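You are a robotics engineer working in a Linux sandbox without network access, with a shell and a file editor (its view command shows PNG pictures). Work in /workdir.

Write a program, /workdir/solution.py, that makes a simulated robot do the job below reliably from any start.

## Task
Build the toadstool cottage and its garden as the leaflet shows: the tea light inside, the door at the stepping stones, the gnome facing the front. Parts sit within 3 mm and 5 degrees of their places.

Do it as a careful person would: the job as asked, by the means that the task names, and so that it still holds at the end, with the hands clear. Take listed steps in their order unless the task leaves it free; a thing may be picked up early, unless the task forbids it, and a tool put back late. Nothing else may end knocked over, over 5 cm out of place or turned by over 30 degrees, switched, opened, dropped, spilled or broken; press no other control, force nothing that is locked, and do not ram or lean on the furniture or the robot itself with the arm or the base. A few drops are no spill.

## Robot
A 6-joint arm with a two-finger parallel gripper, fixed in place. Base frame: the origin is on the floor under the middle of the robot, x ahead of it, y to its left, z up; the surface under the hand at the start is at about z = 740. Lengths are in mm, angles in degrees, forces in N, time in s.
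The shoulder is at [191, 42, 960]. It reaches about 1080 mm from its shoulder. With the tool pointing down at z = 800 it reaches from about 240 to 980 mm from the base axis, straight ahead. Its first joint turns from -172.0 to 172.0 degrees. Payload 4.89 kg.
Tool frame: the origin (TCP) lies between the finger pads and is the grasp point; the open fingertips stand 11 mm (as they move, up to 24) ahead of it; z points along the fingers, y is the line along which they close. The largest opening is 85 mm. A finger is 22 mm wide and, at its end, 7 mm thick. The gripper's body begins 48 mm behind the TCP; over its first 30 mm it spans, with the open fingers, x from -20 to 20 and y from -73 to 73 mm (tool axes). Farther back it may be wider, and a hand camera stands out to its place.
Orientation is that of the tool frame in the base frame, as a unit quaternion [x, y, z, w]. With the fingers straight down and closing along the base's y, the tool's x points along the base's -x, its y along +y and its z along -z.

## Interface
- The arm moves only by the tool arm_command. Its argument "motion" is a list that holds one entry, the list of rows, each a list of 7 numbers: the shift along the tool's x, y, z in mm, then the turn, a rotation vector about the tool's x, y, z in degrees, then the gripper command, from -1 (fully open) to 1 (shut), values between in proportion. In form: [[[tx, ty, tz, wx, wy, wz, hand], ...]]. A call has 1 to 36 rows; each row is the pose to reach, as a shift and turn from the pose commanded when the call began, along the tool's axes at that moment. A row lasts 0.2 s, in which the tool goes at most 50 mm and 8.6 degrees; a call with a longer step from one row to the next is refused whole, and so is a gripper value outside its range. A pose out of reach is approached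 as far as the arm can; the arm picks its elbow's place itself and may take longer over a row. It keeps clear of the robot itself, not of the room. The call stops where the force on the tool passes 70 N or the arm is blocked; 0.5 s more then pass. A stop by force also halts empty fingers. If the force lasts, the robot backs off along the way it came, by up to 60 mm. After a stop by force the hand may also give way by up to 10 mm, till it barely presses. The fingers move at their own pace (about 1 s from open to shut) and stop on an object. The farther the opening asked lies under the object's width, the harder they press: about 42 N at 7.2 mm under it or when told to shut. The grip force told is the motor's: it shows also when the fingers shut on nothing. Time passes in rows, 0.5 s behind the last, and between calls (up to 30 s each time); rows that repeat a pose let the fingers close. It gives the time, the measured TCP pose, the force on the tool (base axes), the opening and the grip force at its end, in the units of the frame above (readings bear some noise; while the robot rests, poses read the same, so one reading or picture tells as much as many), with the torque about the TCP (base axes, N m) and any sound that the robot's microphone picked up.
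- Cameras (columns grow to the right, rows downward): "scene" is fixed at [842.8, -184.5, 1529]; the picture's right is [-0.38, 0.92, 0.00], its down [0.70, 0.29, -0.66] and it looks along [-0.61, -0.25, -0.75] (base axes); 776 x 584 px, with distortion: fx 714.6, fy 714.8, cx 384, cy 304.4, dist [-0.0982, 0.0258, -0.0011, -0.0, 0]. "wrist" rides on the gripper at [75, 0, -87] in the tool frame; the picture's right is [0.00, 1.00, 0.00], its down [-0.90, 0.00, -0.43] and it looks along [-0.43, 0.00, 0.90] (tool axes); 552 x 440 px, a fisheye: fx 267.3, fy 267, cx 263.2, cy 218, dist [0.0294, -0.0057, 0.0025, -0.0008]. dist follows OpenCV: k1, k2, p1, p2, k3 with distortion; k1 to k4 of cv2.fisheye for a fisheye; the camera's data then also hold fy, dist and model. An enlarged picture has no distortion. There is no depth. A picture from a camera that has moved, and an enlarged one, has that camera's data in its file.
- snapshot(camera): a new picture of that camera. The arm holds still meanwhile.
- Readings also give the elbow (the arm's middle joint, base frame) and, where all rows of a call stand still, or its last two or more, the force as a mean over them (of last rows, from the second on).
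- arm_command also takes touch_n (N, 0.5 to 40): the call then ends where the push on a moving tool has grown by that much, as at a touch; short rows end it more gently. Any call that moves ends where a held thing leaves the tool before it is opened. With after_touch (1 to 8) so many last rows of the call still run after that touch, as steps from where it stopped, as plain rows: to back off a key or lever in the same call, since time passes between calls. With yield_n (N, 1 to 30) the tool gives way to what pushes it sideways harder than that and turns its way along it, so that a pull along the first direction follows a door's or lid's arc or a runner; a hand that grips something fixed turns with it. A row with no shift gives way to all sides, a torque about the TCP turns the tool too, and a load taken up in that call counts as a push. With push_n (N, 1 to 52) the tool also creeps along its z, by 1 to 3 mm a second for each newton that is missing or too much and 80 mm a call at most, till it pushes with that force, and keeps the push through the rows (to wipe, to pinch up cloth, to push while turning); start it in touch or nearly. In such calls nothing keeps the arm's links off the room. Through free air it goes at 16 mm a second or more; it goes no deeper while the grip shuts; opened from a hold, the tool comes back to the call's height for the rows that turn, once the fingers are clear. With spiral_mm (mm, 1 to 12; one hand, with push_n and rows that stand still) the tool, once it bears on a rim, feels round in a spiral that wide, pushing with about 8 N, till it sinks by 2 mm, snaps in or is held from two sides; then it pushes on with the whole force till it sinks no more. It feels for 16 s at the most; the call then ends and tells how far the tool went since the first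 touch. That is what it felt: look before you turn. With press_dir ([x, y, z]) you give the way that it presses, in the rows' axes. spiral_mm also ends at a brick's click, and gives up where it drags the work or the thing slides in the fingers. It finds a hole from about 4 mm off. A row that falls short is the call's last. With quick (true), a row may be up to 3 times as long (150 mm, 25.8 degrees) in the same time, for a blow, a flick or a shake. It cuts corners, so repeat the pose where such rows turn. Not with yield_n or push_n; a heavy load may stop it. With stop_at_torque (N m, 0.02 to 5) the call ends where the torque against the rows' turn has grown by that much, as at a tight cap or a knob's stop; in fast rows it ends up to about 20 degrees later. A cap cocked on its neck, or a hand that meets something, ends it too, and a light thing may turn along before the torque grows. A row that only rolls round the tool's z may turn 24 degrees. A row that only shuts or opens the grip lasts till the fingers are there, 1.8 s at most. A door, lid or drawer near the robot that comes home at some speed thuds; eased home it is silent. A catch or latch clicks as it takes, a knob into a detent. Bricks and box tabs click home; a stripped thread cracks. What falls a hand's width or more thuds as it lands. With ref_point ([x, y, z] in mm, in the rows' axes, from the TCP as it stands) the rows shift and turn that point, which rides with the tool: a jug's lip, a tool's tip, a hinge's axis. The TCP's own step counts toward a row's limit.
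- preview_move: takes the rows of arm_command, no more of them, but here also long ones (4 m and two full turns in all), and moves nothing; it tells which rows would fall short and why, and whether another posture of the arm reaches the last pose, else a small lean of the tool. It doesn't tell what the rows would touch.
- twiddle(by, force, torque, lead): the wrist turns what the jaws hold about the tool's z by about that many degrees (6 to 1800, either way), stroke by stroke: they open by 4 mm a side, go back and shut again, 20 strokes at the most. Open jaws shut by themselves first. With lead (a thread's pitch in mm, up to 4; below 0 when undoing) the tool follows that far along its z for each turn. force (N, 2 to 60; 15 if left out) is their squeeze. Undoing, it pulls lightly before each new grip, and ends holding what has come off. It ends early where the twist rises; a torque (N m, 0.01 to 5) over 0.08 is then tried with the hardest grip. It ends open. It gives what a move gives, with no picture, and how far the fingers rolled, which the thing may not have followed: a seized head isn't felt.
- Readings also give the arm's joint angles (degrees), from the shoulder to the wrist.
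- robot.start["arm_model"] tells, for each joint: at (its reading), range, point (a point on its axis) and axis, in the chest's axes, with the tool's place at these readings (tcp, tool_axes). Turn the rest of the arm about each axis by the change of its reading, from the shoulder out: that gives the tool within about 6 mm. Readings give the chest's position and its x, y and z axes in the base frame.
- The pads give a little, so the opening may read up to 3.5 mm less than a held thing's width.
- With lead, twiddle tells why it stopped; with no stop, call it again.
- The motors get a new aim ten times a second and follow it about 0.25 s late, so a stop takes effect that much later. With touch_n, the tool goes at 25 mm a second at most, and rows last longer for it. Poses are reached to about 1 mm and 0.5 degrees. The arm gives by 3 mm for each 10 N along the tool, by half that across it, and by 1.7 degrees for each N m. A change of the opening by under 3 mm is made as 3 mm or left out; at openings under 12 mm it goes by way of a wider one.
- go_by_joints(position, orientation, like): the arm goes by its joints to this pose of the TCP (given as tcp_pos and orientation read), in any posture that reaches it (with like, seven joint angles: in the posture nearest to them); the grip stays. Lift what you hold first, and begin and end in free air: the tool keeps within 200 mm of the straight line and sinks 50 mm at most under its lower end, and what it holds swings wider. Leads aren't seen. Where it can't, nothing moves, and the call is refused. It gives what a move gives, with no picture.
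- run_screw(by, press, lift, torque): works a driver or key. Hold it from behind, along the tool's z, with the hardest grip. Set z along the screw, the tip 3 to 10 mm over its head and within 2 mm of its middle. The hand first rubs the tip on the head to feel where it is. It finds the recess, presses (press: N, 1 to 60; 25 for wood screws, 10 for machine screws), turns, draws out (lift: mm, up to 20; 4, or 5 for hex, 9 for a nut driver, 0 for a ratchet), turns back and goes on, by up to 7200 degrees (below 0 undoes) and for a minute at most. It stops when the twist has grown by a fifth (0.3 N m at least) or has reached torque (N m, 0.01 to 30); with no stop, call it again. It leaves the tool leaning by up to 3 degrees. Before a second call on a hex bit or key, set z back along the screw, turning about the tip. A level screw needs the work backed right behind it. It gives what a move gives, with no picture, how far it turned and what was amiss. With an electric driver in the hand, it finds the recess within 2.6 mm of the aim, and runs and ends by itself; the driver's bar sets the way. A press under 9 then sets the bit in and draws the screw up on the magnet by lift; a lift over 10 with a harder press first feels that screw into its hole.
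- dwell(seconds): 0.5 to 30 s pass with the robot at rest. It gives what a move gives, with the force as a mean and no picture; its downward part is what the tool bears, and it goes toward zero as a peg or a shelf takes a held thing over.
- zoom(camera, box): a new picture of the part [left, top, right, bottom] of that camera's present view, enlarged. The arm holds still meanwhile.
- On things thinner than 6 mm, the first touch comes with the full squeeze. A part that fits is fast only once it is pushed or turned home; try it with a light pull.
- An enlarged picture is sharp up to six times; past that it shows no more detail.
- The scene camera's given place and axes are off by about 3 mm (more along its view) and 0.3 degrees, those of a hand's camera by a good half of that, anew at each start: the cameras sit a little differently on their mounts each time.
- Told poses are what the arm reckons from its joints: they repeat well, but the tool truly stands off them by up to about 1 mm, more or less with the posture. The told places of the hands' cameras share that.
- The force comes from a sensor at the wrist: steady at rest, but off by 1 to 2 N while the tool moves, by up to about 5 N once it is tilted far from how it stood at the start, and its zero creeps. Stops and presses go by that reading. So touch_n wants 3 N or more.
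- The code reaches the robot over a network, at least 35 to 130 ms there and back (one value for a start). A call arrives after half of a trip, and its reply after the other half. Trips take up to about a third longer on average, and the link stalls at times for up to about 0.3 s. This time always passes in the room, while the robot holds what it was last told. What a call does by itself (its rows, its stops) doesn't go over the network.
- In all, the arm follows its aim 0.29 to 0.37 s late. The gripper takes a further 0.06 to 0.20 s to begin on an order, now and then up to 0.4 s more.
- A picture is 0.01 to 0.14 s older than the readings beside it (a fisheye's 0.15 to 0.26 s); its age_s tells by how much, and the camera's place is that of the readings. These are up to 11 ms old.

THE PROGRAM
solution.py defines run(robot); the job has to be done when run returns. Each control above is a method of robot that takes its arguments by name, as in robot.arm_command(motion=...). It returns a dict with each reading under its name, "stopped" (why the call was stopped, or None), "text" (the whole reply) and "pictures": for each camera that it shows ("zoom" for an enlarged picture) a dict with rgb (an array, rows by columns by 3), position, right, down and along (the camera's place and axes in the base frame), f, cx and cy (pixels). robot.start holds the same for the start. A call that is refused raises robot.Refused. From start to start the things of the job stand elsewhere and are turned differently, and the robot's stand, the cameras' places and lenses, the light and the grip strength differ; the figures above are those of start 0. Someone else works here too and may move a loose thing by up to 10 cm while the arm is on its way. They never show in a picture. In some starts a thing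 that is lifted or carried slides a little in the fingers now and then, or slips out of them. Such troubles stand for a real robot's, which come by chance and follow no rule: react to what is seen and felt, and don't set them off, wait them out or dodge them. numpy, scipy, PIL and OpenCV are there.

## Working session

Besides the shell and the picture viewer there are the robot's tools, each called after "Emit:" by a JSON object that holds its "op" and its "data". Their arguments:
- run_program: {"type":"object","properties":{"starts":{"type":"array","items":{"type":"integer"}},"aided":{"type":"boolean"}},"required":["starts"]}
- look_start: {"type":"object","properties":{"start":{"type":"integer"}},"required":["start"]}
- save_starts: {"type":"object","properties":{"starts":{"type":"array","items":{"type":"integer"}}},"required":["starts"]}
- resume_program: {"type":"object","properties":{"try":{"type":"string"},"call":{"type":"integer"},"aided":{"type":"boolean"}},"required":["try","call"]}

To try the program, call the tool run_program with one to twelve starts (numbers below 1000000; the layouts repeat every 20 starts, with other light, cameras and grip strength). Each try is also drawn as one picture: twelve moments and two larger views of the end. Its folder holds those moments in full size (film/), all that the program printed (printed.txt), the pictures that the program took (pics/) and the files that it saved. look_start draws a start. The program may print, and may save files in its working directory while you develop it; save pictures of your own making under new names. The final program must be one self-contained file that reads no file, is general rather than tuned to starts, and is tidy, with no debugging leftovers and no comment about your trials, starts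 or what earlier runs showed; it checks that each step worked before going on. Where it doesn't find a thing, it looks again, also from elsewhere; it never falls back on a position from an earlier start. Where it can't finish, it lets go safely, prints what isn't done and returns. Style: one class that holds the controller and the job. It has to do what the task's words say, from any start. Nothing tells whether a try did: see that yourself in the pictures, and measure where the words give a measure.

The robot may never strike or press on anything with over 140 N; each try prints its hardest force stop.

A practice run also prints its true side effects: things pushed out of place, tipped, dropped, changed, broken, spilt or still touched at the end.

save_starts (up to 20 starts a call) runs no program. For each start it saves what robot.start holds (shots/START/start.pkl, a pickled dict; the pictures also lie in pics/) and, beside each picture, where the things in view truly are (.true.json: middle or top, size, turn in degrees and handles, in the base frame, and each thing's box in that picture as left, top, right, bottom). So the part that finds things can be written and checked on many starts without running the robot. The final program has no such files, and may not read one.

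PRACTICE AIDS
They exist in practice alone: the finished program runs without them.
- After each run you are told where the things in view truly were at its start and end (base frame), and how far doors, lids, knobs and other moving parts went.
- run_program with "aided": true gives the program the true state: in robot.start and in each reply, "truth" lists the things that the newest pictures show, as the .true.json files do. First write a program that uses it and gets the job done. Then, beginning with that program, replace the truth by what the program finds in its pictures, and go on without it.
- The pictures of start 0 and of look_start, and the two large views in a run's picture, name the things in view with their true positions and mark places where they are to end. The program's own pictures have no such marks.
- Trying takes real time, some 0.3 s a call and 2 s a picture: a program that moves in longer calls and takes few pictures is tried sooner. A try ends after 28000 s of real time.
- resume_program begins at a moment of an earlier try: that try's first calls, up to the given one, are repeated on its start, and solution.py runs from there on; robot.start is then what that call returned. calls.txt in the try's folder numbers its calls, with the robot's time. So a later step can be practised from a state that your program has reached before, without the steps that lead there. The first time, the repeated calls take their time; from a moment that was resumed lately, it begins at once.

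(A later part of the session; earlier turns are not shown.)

```bash
cd /workdir && cat src/d_hand.py && sed -n 1,330p src/e_builder.py
```

```text
# ------------------------------------------------------------------------------------------- the hand
# The hand's frame is the tool's, turned so that z points from the fingertips to the wrist.  The fingers
# close along y and the camera sits on the -x side.

TOOL = np.diag([-1.0, 1.0, -1.0, 1.0])
OPEN = 85.0
TABLE_HEIGHT = 740.0
FIRST_AXIS = (60.0, 0.0)
ARM_OFFSET = 134.0
TOOL_LENGTH = 242.0
WRIST_RANGE = 166.0
STEEPEST = 65.0


def finger_reach(opening):
    """How far the fingertips stand ahead of the TCP."""
    return np.interp(opening, (0, 20, 40, 60, 85), (24.1, 23.9, 22.3, 19.0, 10.8))


def hand_boxes(opening):
    """Boxes round the hand, as ranges along x, y and z; the camera's comes first."""
    tip, half = -finger_reach(opening), opening / 2
    boxes = [((-98, -30), (-22, 22), (80, 118)), ((35, 57), (-17, 17), (82, 122)),
             ((-35, 35), (-35, 35), (90, 280)), ((-20, 20), (-73, 73), (48, 95))]
    links = [(7, 7, tip, tip + 4), (11, 7, tip + 3, tip + 38), (7.5, 14, tip + 6, tip + 42),
             (14, 25, tip + 40, 48), (14, 46 - half / 3, 33, 48)]
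    for side, (x, thickness, low, high) in itertools.product((-1, 1), links):
        boxes.append(((-x, x), sorted((side * half, side * (half + thickness))), (low, high)))
    if half > 14:
        boxes += [((-19, 19), sorted((side * (0.75 * half + 3), side * half)), (28, 48)) for side in (-1, 1)]
    return np.array(boxes, float)


def lowest(boxes, T):
    return (boxes * T[2, :3, None]).min(2).sum(1).min() + T[2, 3]


def gap(cloud, boxes, poses):
    """The least distance between the points and the boxes at any of the poses, from about 0 to 25 mm."""
    least = 25.0
    low, high = boxes[:, :, 0].astype(np.float32), boxes[:, :, 1].astype(np.float32)
    for points, T in itertools.product((cloud[::16], cloud), poses):
        local = apply(inverse(T), points[points[:, 2] > lowest(boxes, T) - least]).astype(np.float32)
        local = local[np.all((local > low.min(0) - least) & (local < high.max(0) + least), axis=1), None]
        outside = np.maximum(np.maximum(low - local, local - high), 0)
        least = np.sqrt(np.square(outside).sum(-1).min(initial=least ** 2))
        if least < 1:
            break
    return least


def neutral_yaw(position):
    """The first joint's angle with the wrist over that position; a hand at this yaw has its last joint at zero."""
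    x, y = np.subtract(position[:2], FIRST_AXIS)
    return np.degrees(np.arctan2(y, x) - np.arcsin(ARM_OFFSET / max(np.hypot(x, y), 1.5 * ARM_OFFSET)))


def wrist_turn(T):
    """How far the last joint is from the middle of its range with the hand at T."""
    yaw = np.radians(neutral_yaw(apply(T, (0, 0, TOOL_LENGTH))))
    return np.degrees(np.arctan2(*(-np.sin(yaw), np.cos(yaw)) @ T[:2, :2]))


def clearance(others, own, floor, hand, grip, lifts):
    """The room that the hand has at a piece and at heights above it; others and own are point clouds."""
    opened = hand_boxes(grip.opening)
    swept = np.vstack([opened, hand_boxes(grip.width)[4:]])
    if lean(hand) > STEEPEST or abs(wrist_turn(hand)) > WRIST_RANGE - 3 or lowest(swept, hand) < floor + 1:
        return 0.0
    poses = [raised(hand, z) for z in lifts]
    room = gap(own, opened, poses)
    if room < 1.5:
        return 0.0
    near = (others[:, 2] > floor + 0.5) & (np.abs(others[:, :2] - hand[:2, 3]).max(1) < 130 + 3 * lean(hand))
    return min(room + 2, gap(others[near], swept, poses))


def between(A, B, pace, turn=8.0):
    """Poses from A (left out) to B, at most pace mm apart, turning the way that the wrist's range allows."""
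    ends = []
    for T in (A, B):
        yaw, pitch, roll = Rotation.from_matrix(T[:3, :3]).as_euler("ZYX", degrees=True)
        rough = neutral_yaw(T[:3, 3]) + wrist_turn(T)
        ends.append(np.r_[T[:3, 3], rough + wrap(yaw - rough), pitch, roll])
    change = ends[1] - ends[0]
    swing = np.linalg.norm(change[3:5]) + abs(change[5])
    count = int(max(1, np.ceil(np.linalg.norm(change[:3]) / pace), np.ceil(swing / turn)))
    return [pose(*(ends[0] + change * k / count)) for k in range(1, count + 1)]


def through(poses, pace, turn=8.0):
    return [T for A, B in zip(poses, poses[1:]) for T in between(A, B, pace, turn)]


def alike(kind, T):
    """The poses in which the piece looks as it does at T."""
    count = kind.turns or 24
    return [T @ pose(yaw=360 * k / count) for k in range(count)]


def deviation(kind, A, B):
    """By how many mm and degrees two poses of a piece differ."""
    shift = np.linalg.norm(apply(A, kind.shape.middle) - apply(B, kind.shape.middle))
    turn = min(angle_between(T, B) for T in alike(kind, A)) if kind.turns else lean(inverse(A) @ B)
    return shift, turn


def rests_from(kind, T):
    """The ways in which the piece can lie, in the order of the tilt that takes it there from T."""
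    nearness = lambda U: U[2, :3] @ T[2, :3]
    return sorted((max(alike(kind, rest), key=nearness) for rest in kind.lying), key=nearness, reverse=True)


def grips(kind, T, floor):
    """The ways to hold a piece that rests at T, the best first.  Each has the hand's pose in the piece's frame."""
    found = []
    for p in kind.pinches:
        lines = range(p.direction - p.play, p.direction + max(p.play, 1), 15)
        if p.play and lean(T) > 10:
            lines = [np.degrees(np.arctan2(T[2, 1], T[2, 0]))]
        for line, side, pitch, room in itertools.product(lines, (0, 180), range(-180, 180, 15), (14, 7, 4)):
            opening = min(OPEN, p.width + room)
            deepest = pose(*p.at, line + side, pitch) @ pose(z=finger_reach(p.width) - p.bite)
            if lean(T @ deepest) > STEEPEST:
                continue
            fingers = np.vstack([hand_boxes(p.width)[4:], hand_boxes(opening)[4:]])
            off_floor = max(0, floor + 1.2 - lowest(fingers, T @ deepest)) / (T @ deepest)[2, 2]
            askew = (wrap(2 * (line - p.direction)) / 70) ** 2 * (kind.turns == 1)
            for less in range(0, 13, 3):
                hand = deepest @ pose(z=off_floor + less)
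                if lowest(fingers, T @ hand) < apply(T, p.at)[2] - p.least:
                    found.append(Record(cost=p.cost + abs(pitch) / 15 + less / 2 + (14 / room) ** 2 / 3 + askew,
                                        hand=hand, at=p.at, width=p.width, opening=opening))
    return sorted(found, key=lambda grip: grip.cost)


def search_pattern(step, rings):
    """Sideways offsets, from the middle outward."""
    offsets = [np.zeros(3)]
    for ring in range(1, rings + 1):
        angles = (np.arange(6 * ring) * (1 + 6 * (ring // 2)) % (6 * ring)) * 2 * np.pi / (6 * ring)
        offsets += list(ring * step * np.c_[np.cos(angles), np.sin(angles), 0 * angles])
    return offsets


# -------------------------------------------------------------------------------------------- the job

SEEN = 0.45
SURE = 0.68
TRIES = 10
CORNERS = np.array([(1, 1), (1, -1), (-1, -1), (-1, 1)])


class CottageBuilder:
    """Controls the arm and builds the cottage.  A step that goes wrong raises RuntimeError."""

    def __init__(self, robot):
        self.robot = robot
        self.note(robot.start)
        self.opening = OPEN
        self.lens = robot.start["pictures"]["wrist"]
        self.mount = inverse(self.hand) @ camera_pose(self.lens)
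        self.mount_error = np.eye(4)
        self.told_offset = np.zeros(3)
        self.cast = np.array([0, 0, 4.4])
        self.kinds = make_kinds()
        self.steps = make_steps()
        self.plate_shape = body(plate_solids())
        self.plate = self.board = self.leaflet = None
        self.floor = TABLE_HEIGHT + BOARD_THICKNESS
        self.fixtures = []
        self.slots = []
        self.first_views = []
        self.pieces = [Record(kind=self.kinds[step.name], at=None, last=None, missed=[], put_off=False)
                       for step in self.steps]
        self.held = None
        self.plate_in_doubt = False

    def run(self):
        try:
            self.find_plate()
            self.find_kit()
            for step in self.steps:
                self.carry_out(step)
        except (RuntimeError, self.robot.Refused) as trouble:
            print("Stopped:", trouble)
        self.withdraw()
        missing = [step.name for step in self.steps if step.piece is None]
        print("Not done: " + ", ".join(missing) if missing else "The cottage and its garden are built.")

    # ---- the arm

    def note(self, reading):
        self.reading = reading
        tool = np.eye(4)
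        tool[:3, :3] = Rotation.from_quat(reading["orientation"]).as_matrix()
        tool[:3, 3] = reading["tcp_pos"]
        self.hand = tool @ TOOL

    def rows(self, path):
        """The poses as rows of a command; the turns run on past half a circle without a jump."""
        rows, turn = [], np.zeros(3)
        for T in path:
            step = inverse(self.hand @ TOOL) @ T @ TOOL
            short = Rotation.from_matrix(step[:3, :3]).as_rotvec(degrees=True)
            turn = min(short, short - 360 * unit(short), key=lambda v: np.linalg.norm(v - turn))
            rows.append([*step[:3, 3].tolist(), *turn.tolist(), 1 - 2 * self.opening / OPEN])
        return [rows]

    def follow(self, path, **options):
        """Runs through the poses; tells whether the arm went all the way without a stop."""
        while path:
            count = next((k for k, T in enumerate(path) if k == 36 or angle_between(self.hand, T) > 165), len(path))
            self.note(self.robot.arm_command(motion=self.rows(path[:count]), **options))
            if self.held and self.reading["width"] < self.held.width - 2.5:
                self.note_slip()
            if self.reading["stopped"] or distance(self.hand, path[count - 1]) > 6:
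                return False
            path = path[count:]
        return True

    def note_slip(self):
        """The fingers have closed further: they hold nothing now, or a thinner part of the piece."""
        self.note(self.robot.dwell(seconds=1))
        piece = self.held.piece
        piece.last = self.hand
        self.held.width = self.reading["width"]
        if self.held.width < 4:
            self.held = None
        raise RuntimeError(f"the {piece.kind.name} slipped in the fingers")

    def move(self, goal):
        for _ in range(3):
            if self.follow(between(self.hand, goal, 30 if self.held else 42)):
                return
            if self.reading["stopped"] and "left the tool" not in self.reading["stopped"]:
                break
        raise RuntimeError("the arm did not get through")

    def settle(self, goal):
        """Takes out the last fraction of a millimetre that the joints' friction leaves."""
        self.move(goal)
        for _ in range(4):
            error = goal[:3, 3] - self.hand[:3, 3]
            if np.linalg.norm(error[:2]) < 0.25:
                break
            self.follow([shifted(self.hand, 0.7 * error)] * 2)

    def feel_down(self, level, force, slow=()):
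        """Lowers the TCP to that level or to a touch, slowly near the levels given; tells if nothing touched."""
        heights = [self.hand[2, 3]]
        while heights[-1] > level:
            near = any(abs(heights[-1] - z) < 4.5 for z in slow)
            heights.append(max(level, heights[-1] - (1 if near else 3)))
        free = self.follow([raised(self.hand, z - heights[0]) for z in heights[1:]], touch_n=force)
        pressed = self.hand[2, 3] - level
        if not self.reading["stopped"] and pressed > 1.5:
            self.follow([raised(self.hand, pressed)])
            return False
        return free

    def set_fingers(self, opening):
        if opening != self.opening:
            self.opening = opening
            self.follow([self.hand] * 3)

    def in_reach(self, *poses):
        path = through(poses, 60, 30)
        path = [path[k] for k in thinned(path, 36)]
        if max(abs(wrist_turn(T)) for T in poses[1:]) > WRIST_RANGE:
            return False
        try:
            return "every row is in reach" in self.robot.preview_move(motion=self.rows(path))["text"]
        except self.robot.Refused:
            return False

    def outline(self):
        """Boxes round the hand and what it holds."""
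        if not self.held:
            return np.vstack([hand_boxes(self.opening), hand_boxes(self.reading["width"])])
        cloud = apply(self.held.pose, self.held.piece.kind.shape.cloud)
        return np.vstack([hand_boxes(self.held.width), [np.c_[cloud.min(0), cloud.max(0)]]])

    def route(self, goal, *beyond):
        """Corners of a clear way to the goal (up, across, down), or None.

        Near the limits of the arm's reach the way up or down slants toward the middle of its range.
        """
        boxes, cloud, ends = self.outline(), self.obstacles(), (self.hand, goal)
        height = max(T[2, 3] for T in ends)
        if np.linalg.norm((goal - self.hand)[:2, 3]) > 40:
            height = max(height, *(self.floor + 95 + T[2, 3] - lowest(boxes, T) for T in ends))
        ways = [unit(T[:2, 3]) * np.sign(600 - np.hypot(*T[:2, 3])) for T in ends]
        for asides in sorted(itertools.product((0, 40, 110), repeat=2), key=sum):
            for level in height + np.arange(0, 240, 20):
                tops = [shifted(T, (*aside * way, level - T[2, 3])) for T, aside, way in zip(ends, asides, ways)]
                if gap(cloud, boxes, through(tops, 20, 12)) > 11:
                    clear = all(gap(cloud, boxes, between(T, top, 12)) > min(11, 0.8 * gap(cloud, boxes, [T]))
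                                for T, top, aside in zip(ends, tops, asides) if aside)
                    if clear and self.in_reach(self.hand, *tops, goal, *beyond):
                        return [*tops, goal]
                    break
        return None

    def travel(self, goal, way=None):
        way = way or self.route(goal)
        if way is None:
            raise RuntimeError("there is no clear way for the hand")
        for corner in way:
            if distance(self.hand, corner) > 2 or angle_between(self.hand, corner) > 1:
                self.move(corner)

    # ---- what is known of the table

    def built(self):
        return [step.piece for step in self.steps if step.piece]

    def loose(self):
        return [p for p in self.pieces if all(p is not q for q in self.built())]

    def bodies(self, but=None):
        """All known things with their poses, apart from one piece, or from the base plate and what it bears."""
        left_out = self.built() if but is self.plate_shape else [but]
        pieces = [(p.kind.shape, p.at) for p in self.pieces if p.at is not None and all(p is not q for q in left_out)]
        return [(shape, T) for shape, T in self.fixtures if shape is not but] + pieces

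    def obstacles(self, but=None):
        return np.vstack([np.zeros((1, 3)), *(apply(T, shape.cloud) for shape, T in self.bodies(but))])

    def level_under(self, point):
        """The height of the table, board, plate or rack under a point."""
        levels = [self.floor - BOARD_THICKNESS]
        for shape, T in self.fixtures:
            top = T[2, 3] + shape.cloud[:, 2].max()
            if share_inside(np.array([[*point[:2], top - 1]]), [(shape, T)]):
                levels.append(top)
        return max(levels)

    def seats(self, kind):
        """The slots and places in which a piece of that kind can stand."""
        places = [self.plate @ step.place for step in self.steps if step.name == kind.name]
        return places + [T for name, T in self.slots if name == kind.name or name in kind.slots]

    def stances(self, kind, T, eye):
        """The upright poses that a piece may really have which the eye sees near T."""
        for seat in self.seats(kind):
            if distance(seat, T) < 25 and kind.turns > 1 and kind.slots:
                yield min(alike(kind, seat), key=lambda U: angle_between(U, T))
            elif distance(seat, T) < 25:
                yield pose(*seat[:3, 3], heading(T))
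        sight = apply(T, kind.shape.middle) - eye
        for level in {self.level_under(T[:3, 3] + shift) for shift in grid(14, 14)}:
            if abs(level - T[2, 3]) < 25:
                middle = eye + sight * (level + kind.shape.middle[2] - eye[2]) / sight[2]
                yield pose(*middle[:2], level, heading(T)) @ pose(*-kind.shape.middle[:2])

    def free_spots(self, piece):
        """Poses on the board, well apart, with much room round them and well within the arm's reach."""
        cloud = self.obstacles(piece)
        spots = apply(self.board, grid(240, 20))
        room = KDTree(cloud[cloud[:, 2] > self.floor + 2, :2]).query(spots[:, :2])[0]
        worth = np.minimum(room, 100) - np.abs(np.hypot(*spots[:, :2].T) - 620) / 6
        best = []
        for k in np.argsort(-worth):
            if room[k] > piece.kind.shape.radius + 8 and all(np.linalg.norm(spots[k] - s) > 60 for s in best):
                best.append(spots[k])
        return [pose(*spot) for spot in best[:3]]

    # ---- the camera

    def photograph(self, point, radius):
        """An enlarged picture of what lies within the radius of a point."""
        local = apply(inverse(self.hand @ self.mount), point)
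        half = radius * self.lens["f"] / np.linalg.norm(local)
        middle = through_lens(self.lens, local)
        height, width = self.lens["rgb"].shape[:2]
        part = np.clip([*(middle - half), *(middle + half)], 0, [width, height] * 2).astype(int).tolist()
        picture = self.robot.zoom(camera="wrist", box=part)["pictures"]["zoom"]
        told = shifted(camera_pose(picture), -self.told_offset)
        view = make_view(picture, told @ self.mount_error, self.cast)
        view.hand = told @ inverse(self.mount)
        view.fingers = body([solid(box(*b), "dark", 12) for b in hand_boxes(self.reading["width"])[1:]])
        return view

    def viewpoint(self, point, yaw, slant, span, pitch=0):
        """The hand's pose from which the camera sees the point that far off, at that slant to the fingers."""
        sight = span * np.array([np.sin(np.radians(slant)), 0, -np.cos(np.radians(slant))])
        return pose(*point, yaw, pitch) @ pose(*(-sight - self.mount[:3, 3]))

    def look_from(self, viewpoints, point, radius):
        """A picture from the first of the viewpoints that the hand can get to, or None."""
        self.opening = OPEN
        cloud, boxes = self.obstacles(), hand_boxes(OPEN)
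        for T in viewpoints:
            if abs(wrist_turn(T)) < WRIST_RANGE and gap(cloud, boxes, [T]) > 14 and self.in_reach(self.hand, T):
                way = self.route(T)
                if way:
                    self.travel(T, way)
                    self.follow([self.hand])
                    return self.photograph(point, radius)
        return None

    def survey(self, points):
        """Wide pictures of the ground round each point."""
        views = []
        for point in points:
            yaw = neutral_yaw(point)
            choices = [self.viewpoint(point, yaw + turn, 12, 290, pitch)
                       for pitch in (0, 15, 30) for turn in (0, -70, 70, -140, 140)]
            views.append(self.look_from(choices, point, 125))
        return [view for view in views if view]

    def look_closely(self, piece, T, earlier):
        """A picture from the side that shows most of the piece, other than the sides of earlier views."""
        shape, others = piece.kind.shape, self.bodies(piece)
        point, choices = apply(T, shape.middle), []
        for yaw, (slant, pitch) in itertools.product(range(0, 360, 30), ((24, 0), (41, 0), (15, 25))):
            hand = self.viewpoint(point, yaw, slant, 170 + shape.radius, pitch)
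            eye = (hand @ self.mount)[:3, 3]
            ease = 1 - abs(wrist_turn(hand) - wrist_turn(self.hand)) / 600 - pitch / 60
            fresh = all(unit(eye - point) @ unit(view.camera[:3, 3] - point) < 0.88 for view in earlier)
            choices.append(Record(hand=hand, shown=len(visible_edges(shape, T, eye, others)), ease=ease * fresh))
        least = 0.35 * max(choice.shown for choice in choices) * bool(earlier)
        choices.sort(key=lambda choice: -choice.shown * choice.ease)
        return self.look_from([c.hand for c in choices if c.ease and c.shown > least], point, shape.radius + 14)

    def screen(self, views, but=None):
        """Tells the views what else is known to stand in them."""
        for view in views:
            view.others = self.bodies(but) + ([(view.fingers, view.hand)] if view.hand is not None else [])
        return views

    # ---- finding things

    def candidates(self, area, thing, rests, count, piece=None):
        """Rated poses of a thing in a chart, the best first, apart from places that are taken."""
        shape, step = thing.shape, max(3.0, np.degrees(6 / thing.shape.radius))
        cue, others, found = getattr(thing, "cue", shape), self.bodies(piece), []
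        self.screen(area.views + (area.earlier.views if area.earlier else []), piece)
        for upright, poses in itertools.groupby(rests, lambda T: lean(T) < 1):
            span = 360 if not upright else 360 / thing.turns if thing.turns else step
            guesses = sweep(area, cue, list(poses), np.linspace(0, span, int(np.ceil(span / step)), endpoint=False))
            free = (T for T in itertools.islice(guesses, 12 * count)
                    if share_inside(apply(T, cue.cloud[thinned(cue.cloud, 80)]), others) < 0.35)
            for T in itertools.islice(free, count):
                views = showing(area.views, shape, T)
                if views:
                    turns = (0, -step / 2, step / 2, 180) if thing.turns or not upright else (0,)
                    turned = [turned_about(T, apply(T, shape.middle), turn) for turn in turns]
                    T = best_near(views, shape, turned, grid(7.5, 1.5), 1.0, 100)[1]
                    loose, tipped = piece is not None, not upright
                    spread = (3, 3, 4 * loose, 8 * tipped, 8 * tipped, 4 * (len(turns) > 1))
                    T = refine(views, shape, T, spread, reaches=(4, 3, 1.5, 1))
                    earlier = showing(area.earlier.views, shape, T) if area.earlier else []
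                    stale = max(0, rating(earlier, shape, T) - 0.3) if earlier else 0
                    found.append((rating(views, shape, T) - stale, T))
                    if found[-1][0] > SURE:
                        return found[-1:]
        return sorted(found, key=lambda item: -item[0])

    def find_fixture(self, area, thing, level):
        found = self.candidates(area, thing, [pose(z=level)], 6)
        return found[0][1] if found and found[0][0] > 0.4 else None

    def find_square(self, views, shape, guesses):
        """Notes a large thing that stands square to the plate, near one of the guesses; gives its pose or None."""
        merit, T = best_near(self.screen(views), shape, guesses, grid(120, 4), 2.5, 150)
        if merit < 0.15:
            return None
        self.fixtures.append((shape, refine(views, shape, T, (4, 4, 0, 0, 0, 0.5), reaches=(5, 3, 2))))
        return T

    def find_plate(self):
```

```bash
cd /workdir && sed -n 331,640p src/e_builder.py
```

```text
        """Finds the base plate, feels its height and calibrates the hand's camera on its holes."""
        level = self.floor + PLATE_THICKNESS
        picture = self.robot.start["pictures"]["scene"]
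        scene = make_view(picture, camera_pose(picture))
        area = chart([scene], [self.hand[:3, 3]], 800)
        tint = sample(scene.tint, project(scene, np.dstack([area.ground, np.full(area.ground.shape[:2], level)])))
        green = cv2.morphologyEx(np.uint8((tint[..., 0] < -0.25) & (tint[..., 1] < -0.4)), cv2.MORPH_OPEN, np.ones((7, 7)))
        count, labels, sizes, _ = cv2.connectedComponentsWithStats(green)
        if count < 2:
            raise RuntimeError("the base plate is not to be seen")
        lawn = labels == 1 + np.argmax(sizes[1:, cv2.CC_STAT_AREA])
        scene.tint -= np.median(tint[lawn], 0) - np.float32(COLOURS["lawn"][:3])
        middle = np.r_[area.ground[lawn].mean(0), level]
        views = self.survey([middle])
        guess = self.find_fixture(chart(views, [middle], 180), Record(shape=self.plate_shape, turns=1), level)
        if guess is None:
            raise RuntimeError("the base plate is not to be seen")
        sides = [guess @ pose(z=-PLATE_THICKNESS, yaw=a) @ pose(y=-180) for a in range(0, 360, 90)]
        self.leaflet = self.find_square([scene, *views], make_leaflet(), sides)
        self.plate = raised(guess, self.feel_level(apply(guess, (-80, 0, 0))) - level)
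        self.floor = self.plate[2, 3] - PLATE_THICKNESS
        self.fixtures.append((self.plate_shape, self.plate))
        self.calibrate()

    def feel_level(self, point):
        above = pose(*point, neutral_yaw(point)) @ pose(z=finger_reach(0))
        self.opening = 0.0
        self.travel(raised(above, 12))
        if self.feel_down(above[2, 3] - 12, 3, above[2, 3] + np.arange(-8, 9, 8)):
            raise RuntimeError("the base plate is not to be felt")
        level = self.hand[2, 3] - finger_reach(0)
        self.move(raised(self.hand, 40))
        return level

    def calibrate(self):
        """Finds how the camera really sits on the hand, from pictures of the plate's holes from all sides."""
        views, hands = [], []
        for turn, u, pitch in ((-90, -105, 0), (-90, 0, 20), (0, 0, 0), (0, -105, -15), (90, 0, 0), (90, -105, 20)):
            point = apply(self.plate, (u, 15, 0))
            view = self.look_from([self.viewpoint(point, neutral_yaw(point) + turn, 12, 200, pitch)], point, 72)
            if view:
                views.append(view)
                hands.append(self.hand)
        if len(views) < 4:
            raise RuntimeError("the camera cannot get round the base plate")
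        terms = np.vstack([np.c_[T[:3, :3], np.eye(3)] for T in hands])
        misses = np.concatenate([(view.camera - T @ self.mount)[:3, 3] for view, T in zip(views, hands)])
        on_hand, self.told_offset = np.linalg.solve(terms.T @ terms + 0.005 * np.eye(6), terms.T @ misses).reshape(2, 3)
        self.mount = shifted(self.mount, on_hand)
        told = [shifted(view.camera, -self.told_offset) for view in views]
        for view, camera in zip(views, told):
            view.camera = camera
        seen = [best_near([view], self.plate_shape, [self.plate], grid(18, 1), 0.7, 200)[1] for view in views]
        terms = np.vstack([np.c_[np.eye(2), -camera[:2, :3]] for camera in told])
        misses = np.concatenate([(T - self.plate)[:2, 3] for T in seen])
        rough = np.linalg.solve(terms.T @ terms + np.diag([0, 0, 0.01, 0.01, 1]), terms.T @ misses)
        plate, error = shifted(self.plate, (*rough[:2], 0)), pose(*rough[2:])
        v = fit_edges(views, body(plate_holes()),
                      lambda v: [inverse(camera @ error @ nudge(v[6:])) @ plate @ nudge(v[:6]) for camera in told],
                      (10, 10, 0, 0, 0, 2, 3, 3, 4, 0.3, 0.3, 0.3), (3, 3, 2, 1, 0.7, 0.5))
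        self.plate[:] = plate @ nudge(v[:6])
        self.mount_error = error @ nudge(v[6:])
        tints = []
        for view, camera in zip(views, told):
            view.camera = camera @ self.mount_error
            points, colours = visible_skin(self.plate_shape, self.plate, view.camera[:3, 3])
            pixels = project(view, apply(self.plate, points[colours == "lawn"]))
            tints.append(sample(view.tint, pixels[in_picture(view, pixels), None])[:, 0])
        self.cast = self.cast + np.median(np.vstack(tints), 0) - COLOURS["lawn"][:3]
        if np.median([rating([view], self.plate_shape, self.plate) for view in views]) < SEEN:
            raise RuntimeError("the holes of the base plate are not clear")

    def assembly(self):
        """The base plate and what is built on it, as one body."""
        parts = [placed(s, inverse(self.plate) @ p.at) for p in self.built() for s in p.kind.shape.solids]
        return body(self.plate_shape.solids + parts)

    def move_assembly(self, T):
        for piece in self.built():
            piece.at = T @ inverse(self.plate) @ piece.at
        self.plate[:] = T

    def watch_plate(self, point):
        """Follows small shifts of the base plate, from a picture taken past the held piece."""
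        view, whole = self.screen([self.photograph(point, 105)], self.plate_shape)[0], self.assembly()
        view.others.append((self.held.piece.kind.shape, view.hand @ self.held.pose))
        sums = lambda T: slide(view, template(whole, T, view.camera[:3, 3], view.others, 400), np.zeros((1, 3)), 0.5)
        T = refine([view], whole, self.plate, (1, 1, 0, 0, 0, 0.4), reaches=(3, 2, 1.2, 0.7))
        edges, share = sums(T)[:2, 0]
        if share > 0.1 and edges < 0.25 * share:
            raise RuntimeError("the base plate is no longer where it was")
        if share > 0.1 and edges > 1.02 * sums(self.plate)[0, 0]:
            self.move_assembly(T)

    def find_plate_again(self):
        whole = self.assembly()
        points = apply(self.plate, [(-130, 40, 0), (30, 40, 0), (-50, 90, 0)])
        area = chart(self.survey(points), points, 220)
        T = self.plate
        if rating(self.screen(area.views, self.plate_shape), whole, T) < SEEN:
            found = self.candidates(area, Record(shape=whole, turns=1), [pose(z=T[2, 3])], 4, self.plate_shape)
            if not found or found[0][0] < 0.3:
                raise RuntimeError("the base plate is not to be seen")
            T = pose(*found[0][1][:2, 3], T[2, 3], heading(found[0][1]))
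        self.move_assembly(refine(area.views, whole, T, (2, 2, 0, 0, 0, 1), reaches=(3, 2, 1.2, 0.7)))

    def kit_points(self, spread=1.0):
        """Points round the base plate from which wide pictures show the whole kit."""
        spots = [(260, 10), (260, 200), (90, 200), (-80, 200), (-240, 190), (-240, 20), (-80, 30), (90, 30)]
        return apply(self.plate, [(spread * u - 50, spread * v, -10) for u, v in spots])

    def find_kit(self):
        """Finds the board, the racks and the pieces, as far as they show in one survey."""
        self.first_views = self.survey(self.kit_points())
        area = chart(self.first_views, self.kit_points(), 180)
        for rack in make_racks(self.kinds):
            T = self.find_fixture(area, rack, self.floor)
            if T is not None:
                self.fixtures.append((rack.bare, T))
                self.slots += [(name, T @ slot) for name, slot in rack.slots]
        middle = raised(self.plate, -PLATE_THICKNESS)
        board = self.find_square(area.views, make_board(), [middle, middle @ pose(yaw=90)])
        self.board = middle if board is None else board
        for name, T in self.slots:
            piece = next(p for p in self.pieces if p.kind.name == name and p.at is None)
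            if self.evidence(piece, area.views, T) > 0.4:
                piece.at = T
        self.take_stock(area)
        self.blank_known(self.first_views)

    def blank_known(self, views):
        """Blanks out the known pieces and the mouths of the slots in the views."""
        clouds = [apply(p.at, p.kind.shape.cloud) for p in self.pieces if p.at is not None]
        for name, T in self.slots:
            cloud = self.kinds[name].shape.cloud
            clouds += [apply(T, cloud[cloud[:, 2] < PEG])] * bool(self.kinds[name].slots)
        for view in views:
            blank_out(view, clouds)

    def evidence(self, piece, views, T):
        """How well the wide views show the piece at T."""
        views = self.screen(showing(views, piece.kind.shape, T), piece)
        return best_near(views, piece.kind.shape, [T], grid(1.5, 0.75), 0.35, 200)[0] if views else 0.0

    def take_stock(self, area):
        """Looks in a chart for the loose pieces whose places are unknown, or no longer hold them."""
        for kind in self.kinds.values():
            for piece in self.loose():
                if piece.kind is kind and (piece.at is None or self.evidence(piece, area.views, piece.at) < 0.2):
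                    piece.last = piece.at
                    piece.at = next(iter(self.whereabouts(piece, area)), piece.at)

    def favour_board(self, area):
        """Makes finds in the chart count the less, the farther they lie off the board, and none behind the leaflet."""
        ground = np.dstack([area.ground, area.wanted])
        off_board = (np.abs(apply(inverse(self.board), ground)[..., :2]) - BOARD_HALF).max(-1)
        area.wanted = np.interp(off_board, (30, 100), (1, 0.5))
        if self.leaflet is not None:
            u, v, _ = np.moveaxis(apply(inverse(self.leaflet), ground), -1, 0)
            area.wanted *= (np.abs(u) > LEAFLET_HALF + 5) | (v > 5)

    def whereabouts(self, piece, area):
        """Where the piece may be in a chart, the likeliest pose first."""
        kind, others = piece.kind, self.bodies(piece)
        self.favour_board(area)
        found = [(self.evidence(piece, area.views, T), T) for T in self.seats(kind)
                 if all(distance(T, U) > 4 for shape, U in others if shape is not self.plate_shape)]
        if area.earlier:
            self.blank_known(area.views)
        for rests, levels, count in (([np.eye(4)], (0,), 3), ([np.eye(4), *kind.lying], (-BOARD_THICKNESS, 0, 15), 10),
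                                     (kind.leaning, (0, 15), 10)):
            if max((merit for merit, _ in found), default=0) < 0.6:
                rests = [raised(T, self.floor + level) for T in rests for level in levels]
                found += self.candidates(area, kind, rests, count, piece)
        poses = []
        for merit, T in sorted(found, key=lambda item: -item[0]):
            if merit > 0.3 and all(deviation(kind, T, U)[0] > 10 for U in poses):
                poses.append(T)
        return poses

    def fit(self, piece, views, T, reach):
        """The piece's pose near T, and how well it suits the views."""
        kind, shape = piece.kind, piece.kind.shape
        spin = 6 * bool(kind.turns)

        def freely(near):
            near = refine(views, shape, near, (2, 2, 2.5, 3, 3, spin), near @ pose(*shape.middle), (3, 2, 1.2, 0.7))
            return rating(views, shape, near), near

        self.screen(views, piece)
        if reach:
            T = best_near(views, shape, [T], grid(reach, 1.0), 0.7)[1]
            if kind.turns == 1 or kind.turns and lean(T) > 10:
                turned = [T @ pose(yaw=a) for a in range(0, 360 // kind.turns, 15)]
                T = best_near(views, shape, turned, grid(1, 1), 0.5, 250, 5 if kind.turns == 1 else 1)[1]
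        choices, tried = [freely(T)], []
        for near in (T, choices[0][1]):
            for upright in self.stances(kind, near, views[0].camera[:3, 3]) if lean(near) < 20 else ():
                if all(distance(upright, U) > 1 or angle_between(upright, U) > 2 for U in tried):
                    tried.append(upright)
                    upright = refine(views, shape, upright, (1.5, 1.5, 0, 0, 0, spin), reaches=(2, 1.2, 0.6))
                    choices.append((rating(views, shape, upright) + (0.05 if len(views) > 1 else 0.12), upright))
        if reach and len(views) > 1 and max(merit for merit, _ in choices) < 0.66:
            middle = T @ pose(*shape.middle)
            tilted = [middle @ nudge((0, 0, 0, a, b, 0)) @ inverse(middle) @ T for a, b, _ in grid(24, 12)]
            shifts = np.vstack([grid(8, 2) + (0, 0, z) for z in range(-10, 11, 2)])
            choices.append(freely(best_near(views, shape, tilted, shifts, 1.0)[1]))
        T = max(choices, key=lambda choice: choice[0])[1]
        return T, rating(views, shape, T)

    def inspect(self, piece, T, reach=8):
        """Looks closely for the piece near T; gives its pose, how well that suits the views, and the views."""
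        views, merit = [], 0
        while len(views) < (3 if piece.kind.turns == 1 or lean(T) > 10 else 2):
            view = self.look_closely(piece, T, views)
            if view is None:
                break
            views.append(view)
            T, merit = self.fit(piece, views, T, reach if len(views) == 1 else min(reach, 3))
            if merit < 0.15:
                break
        sunk = lean(T) > 20 and share_inside(apply(T, piece.kind.shape.cloud), self.fixtures) > 0.3
        return Record(at=T, merit=0 if sunk else merit, views=views)

    def guesses(self, piece):
        """Yields lists of poses to look for the piece at: where it was, near there, then anywhere."""
        def round_about(points, earlier):
            return self.whereabouts(piece, chart(self.survey(points), points, 160, earlier))[:4]

        if piece.at is not None:
            piece.last, piece.at = piece.at, None
            yield [piece.last]
        if piece.last is not None:
            yield round_about([(*piece.last[:2, 3] + d, self.floor) for d in CORNERS * 45], self.first_views)
            yield round_about(self.kit_points(), self.first_views)
        for spread in (1.4, 0.9):
            yield round_about(self.kit_points(spread), ())

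    def locate(self, piece):
        """Makes sure where the piece is, searching for it if need be.  Gives the close views of it."""
        for poses in self.guesses(piece):
            best = Record(merit=SEEN, at=None)
            for T in poses:
                best = max(best, self.inspect(piece, T), key=lambda sight: sight.merit)
                if best.merit > 0.6:
                    break
            if best.at is not None:
                piece.at = best.at
                return best.views
        raise RuntimeError(f"the {piece.kind.name} is not to be found")

    # ---- handling pieces

    def plan(self, piece, start, places):
        """The best grip with which the piece can be taken at the start and set down at one of the places, or None."""
        kind, others = piece.kind, self.obstacles(piece)
        floors = {id(T): self.level_under(apply(T, kind.shape.middle)) for T in (start, *places)}
        known = {}

        def room(hand, T, grip, lifts):
            key = (grip.opening, *(hand[:3].round(2).ravel() + 0.0))
            if key not in known:
                known[key] = clearance(others, apply(T, kind.shape.cloud), floors[id(T)], hand, grip, lifts)
            return known[key]

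        plans = []
        for grip in grips(kind, start, floors[id(start)]):
            if len(plans) > 5 and grip.cost > sorted(plan.cost for plan in plans)[5]:
                break
            hand = start @ grip.hand
            ends = [T for T in places if lean(T @ grip.hand) <= STEEPEST]
            first = room(hand, start, grip, (0, 20, 45)) if ends else 0
            if first < 1.5:
                continue
            cost = grip.cost + 0.7 * max(0, 6 - first) + abs(wrist_turn(hand)) / 200 + lean(hand) / 40
            cost += 6 * sum(distance(hand, T) < 10 and angle_between(hand, T) < 20 for T in piece.missed)
            swings = [abs(wrist_turn(T @ grip.hand) - wrist_turn(hand)) for T in ends]
            for swing, T in sorted(zip(swings, ends), key=lambda item: item[0]):
                second = room(T @ grip.hand, T, grip, (0, 20, 45, 80))
                if second > 1.5:
                    plans.append(Record(cost=cost + 0.7 * max(0, 6 - second) + swing / 200, grip=grip, place=T))
                if second > 6:
                    break
        for plan in sorted(plans, key=lambda plan: plan.cost)[:40]:
            hand, end = start @ plan.grip.hand, plan.place @ plan.grip.hand
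            if self.in_reach(self.hand, raised(end, 90), end, raised(end, 90)) and self.route(raised(hand, 55), hand):
                return plan
        return None

    def pick(self, piece, grip, views):
        kind = piece.kind
        self.opening = OPEN
        self.travel(raised(piece.at @ grip.hand, 55))
        self.follow([self.hand])
        view = self.photograph(apply(piece.at, kind.shape.middle), kind.shape.radius + 10)
        T, _ = self.fit(piece, [*views, view], piece.at, 0)
        if rating([view], kind.shape, T) < 0.8 * SEEN:
            raise RuntimeError(f"the {kind.name} is no longer where it was")
        if not kind.turns:
            T = T @ pose(yaw=heading(inverse(T) @ piece.at))
        piece.at = T
        hand = T @ grip.hand
        self.set_fingers(grip.opening)
        above = apply(T, kind.shape.cloud)[:, 2].max() - lowest(hand_boxes(grip.opening), hand)
        self.move(raised(hand, min(55, above + 8)))
        piece.missed.append(hand)
        touched = not self.feel_down(hand[2, 3] + 1, 5, (hand[2, 3],))
        if touched and self.hand[2, 3] > hand[2, 3] + 2.5:
            self.move(raised(hand, 55))
            raise RuntimeError(f"the fingers met something at the {kind.name}")
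```

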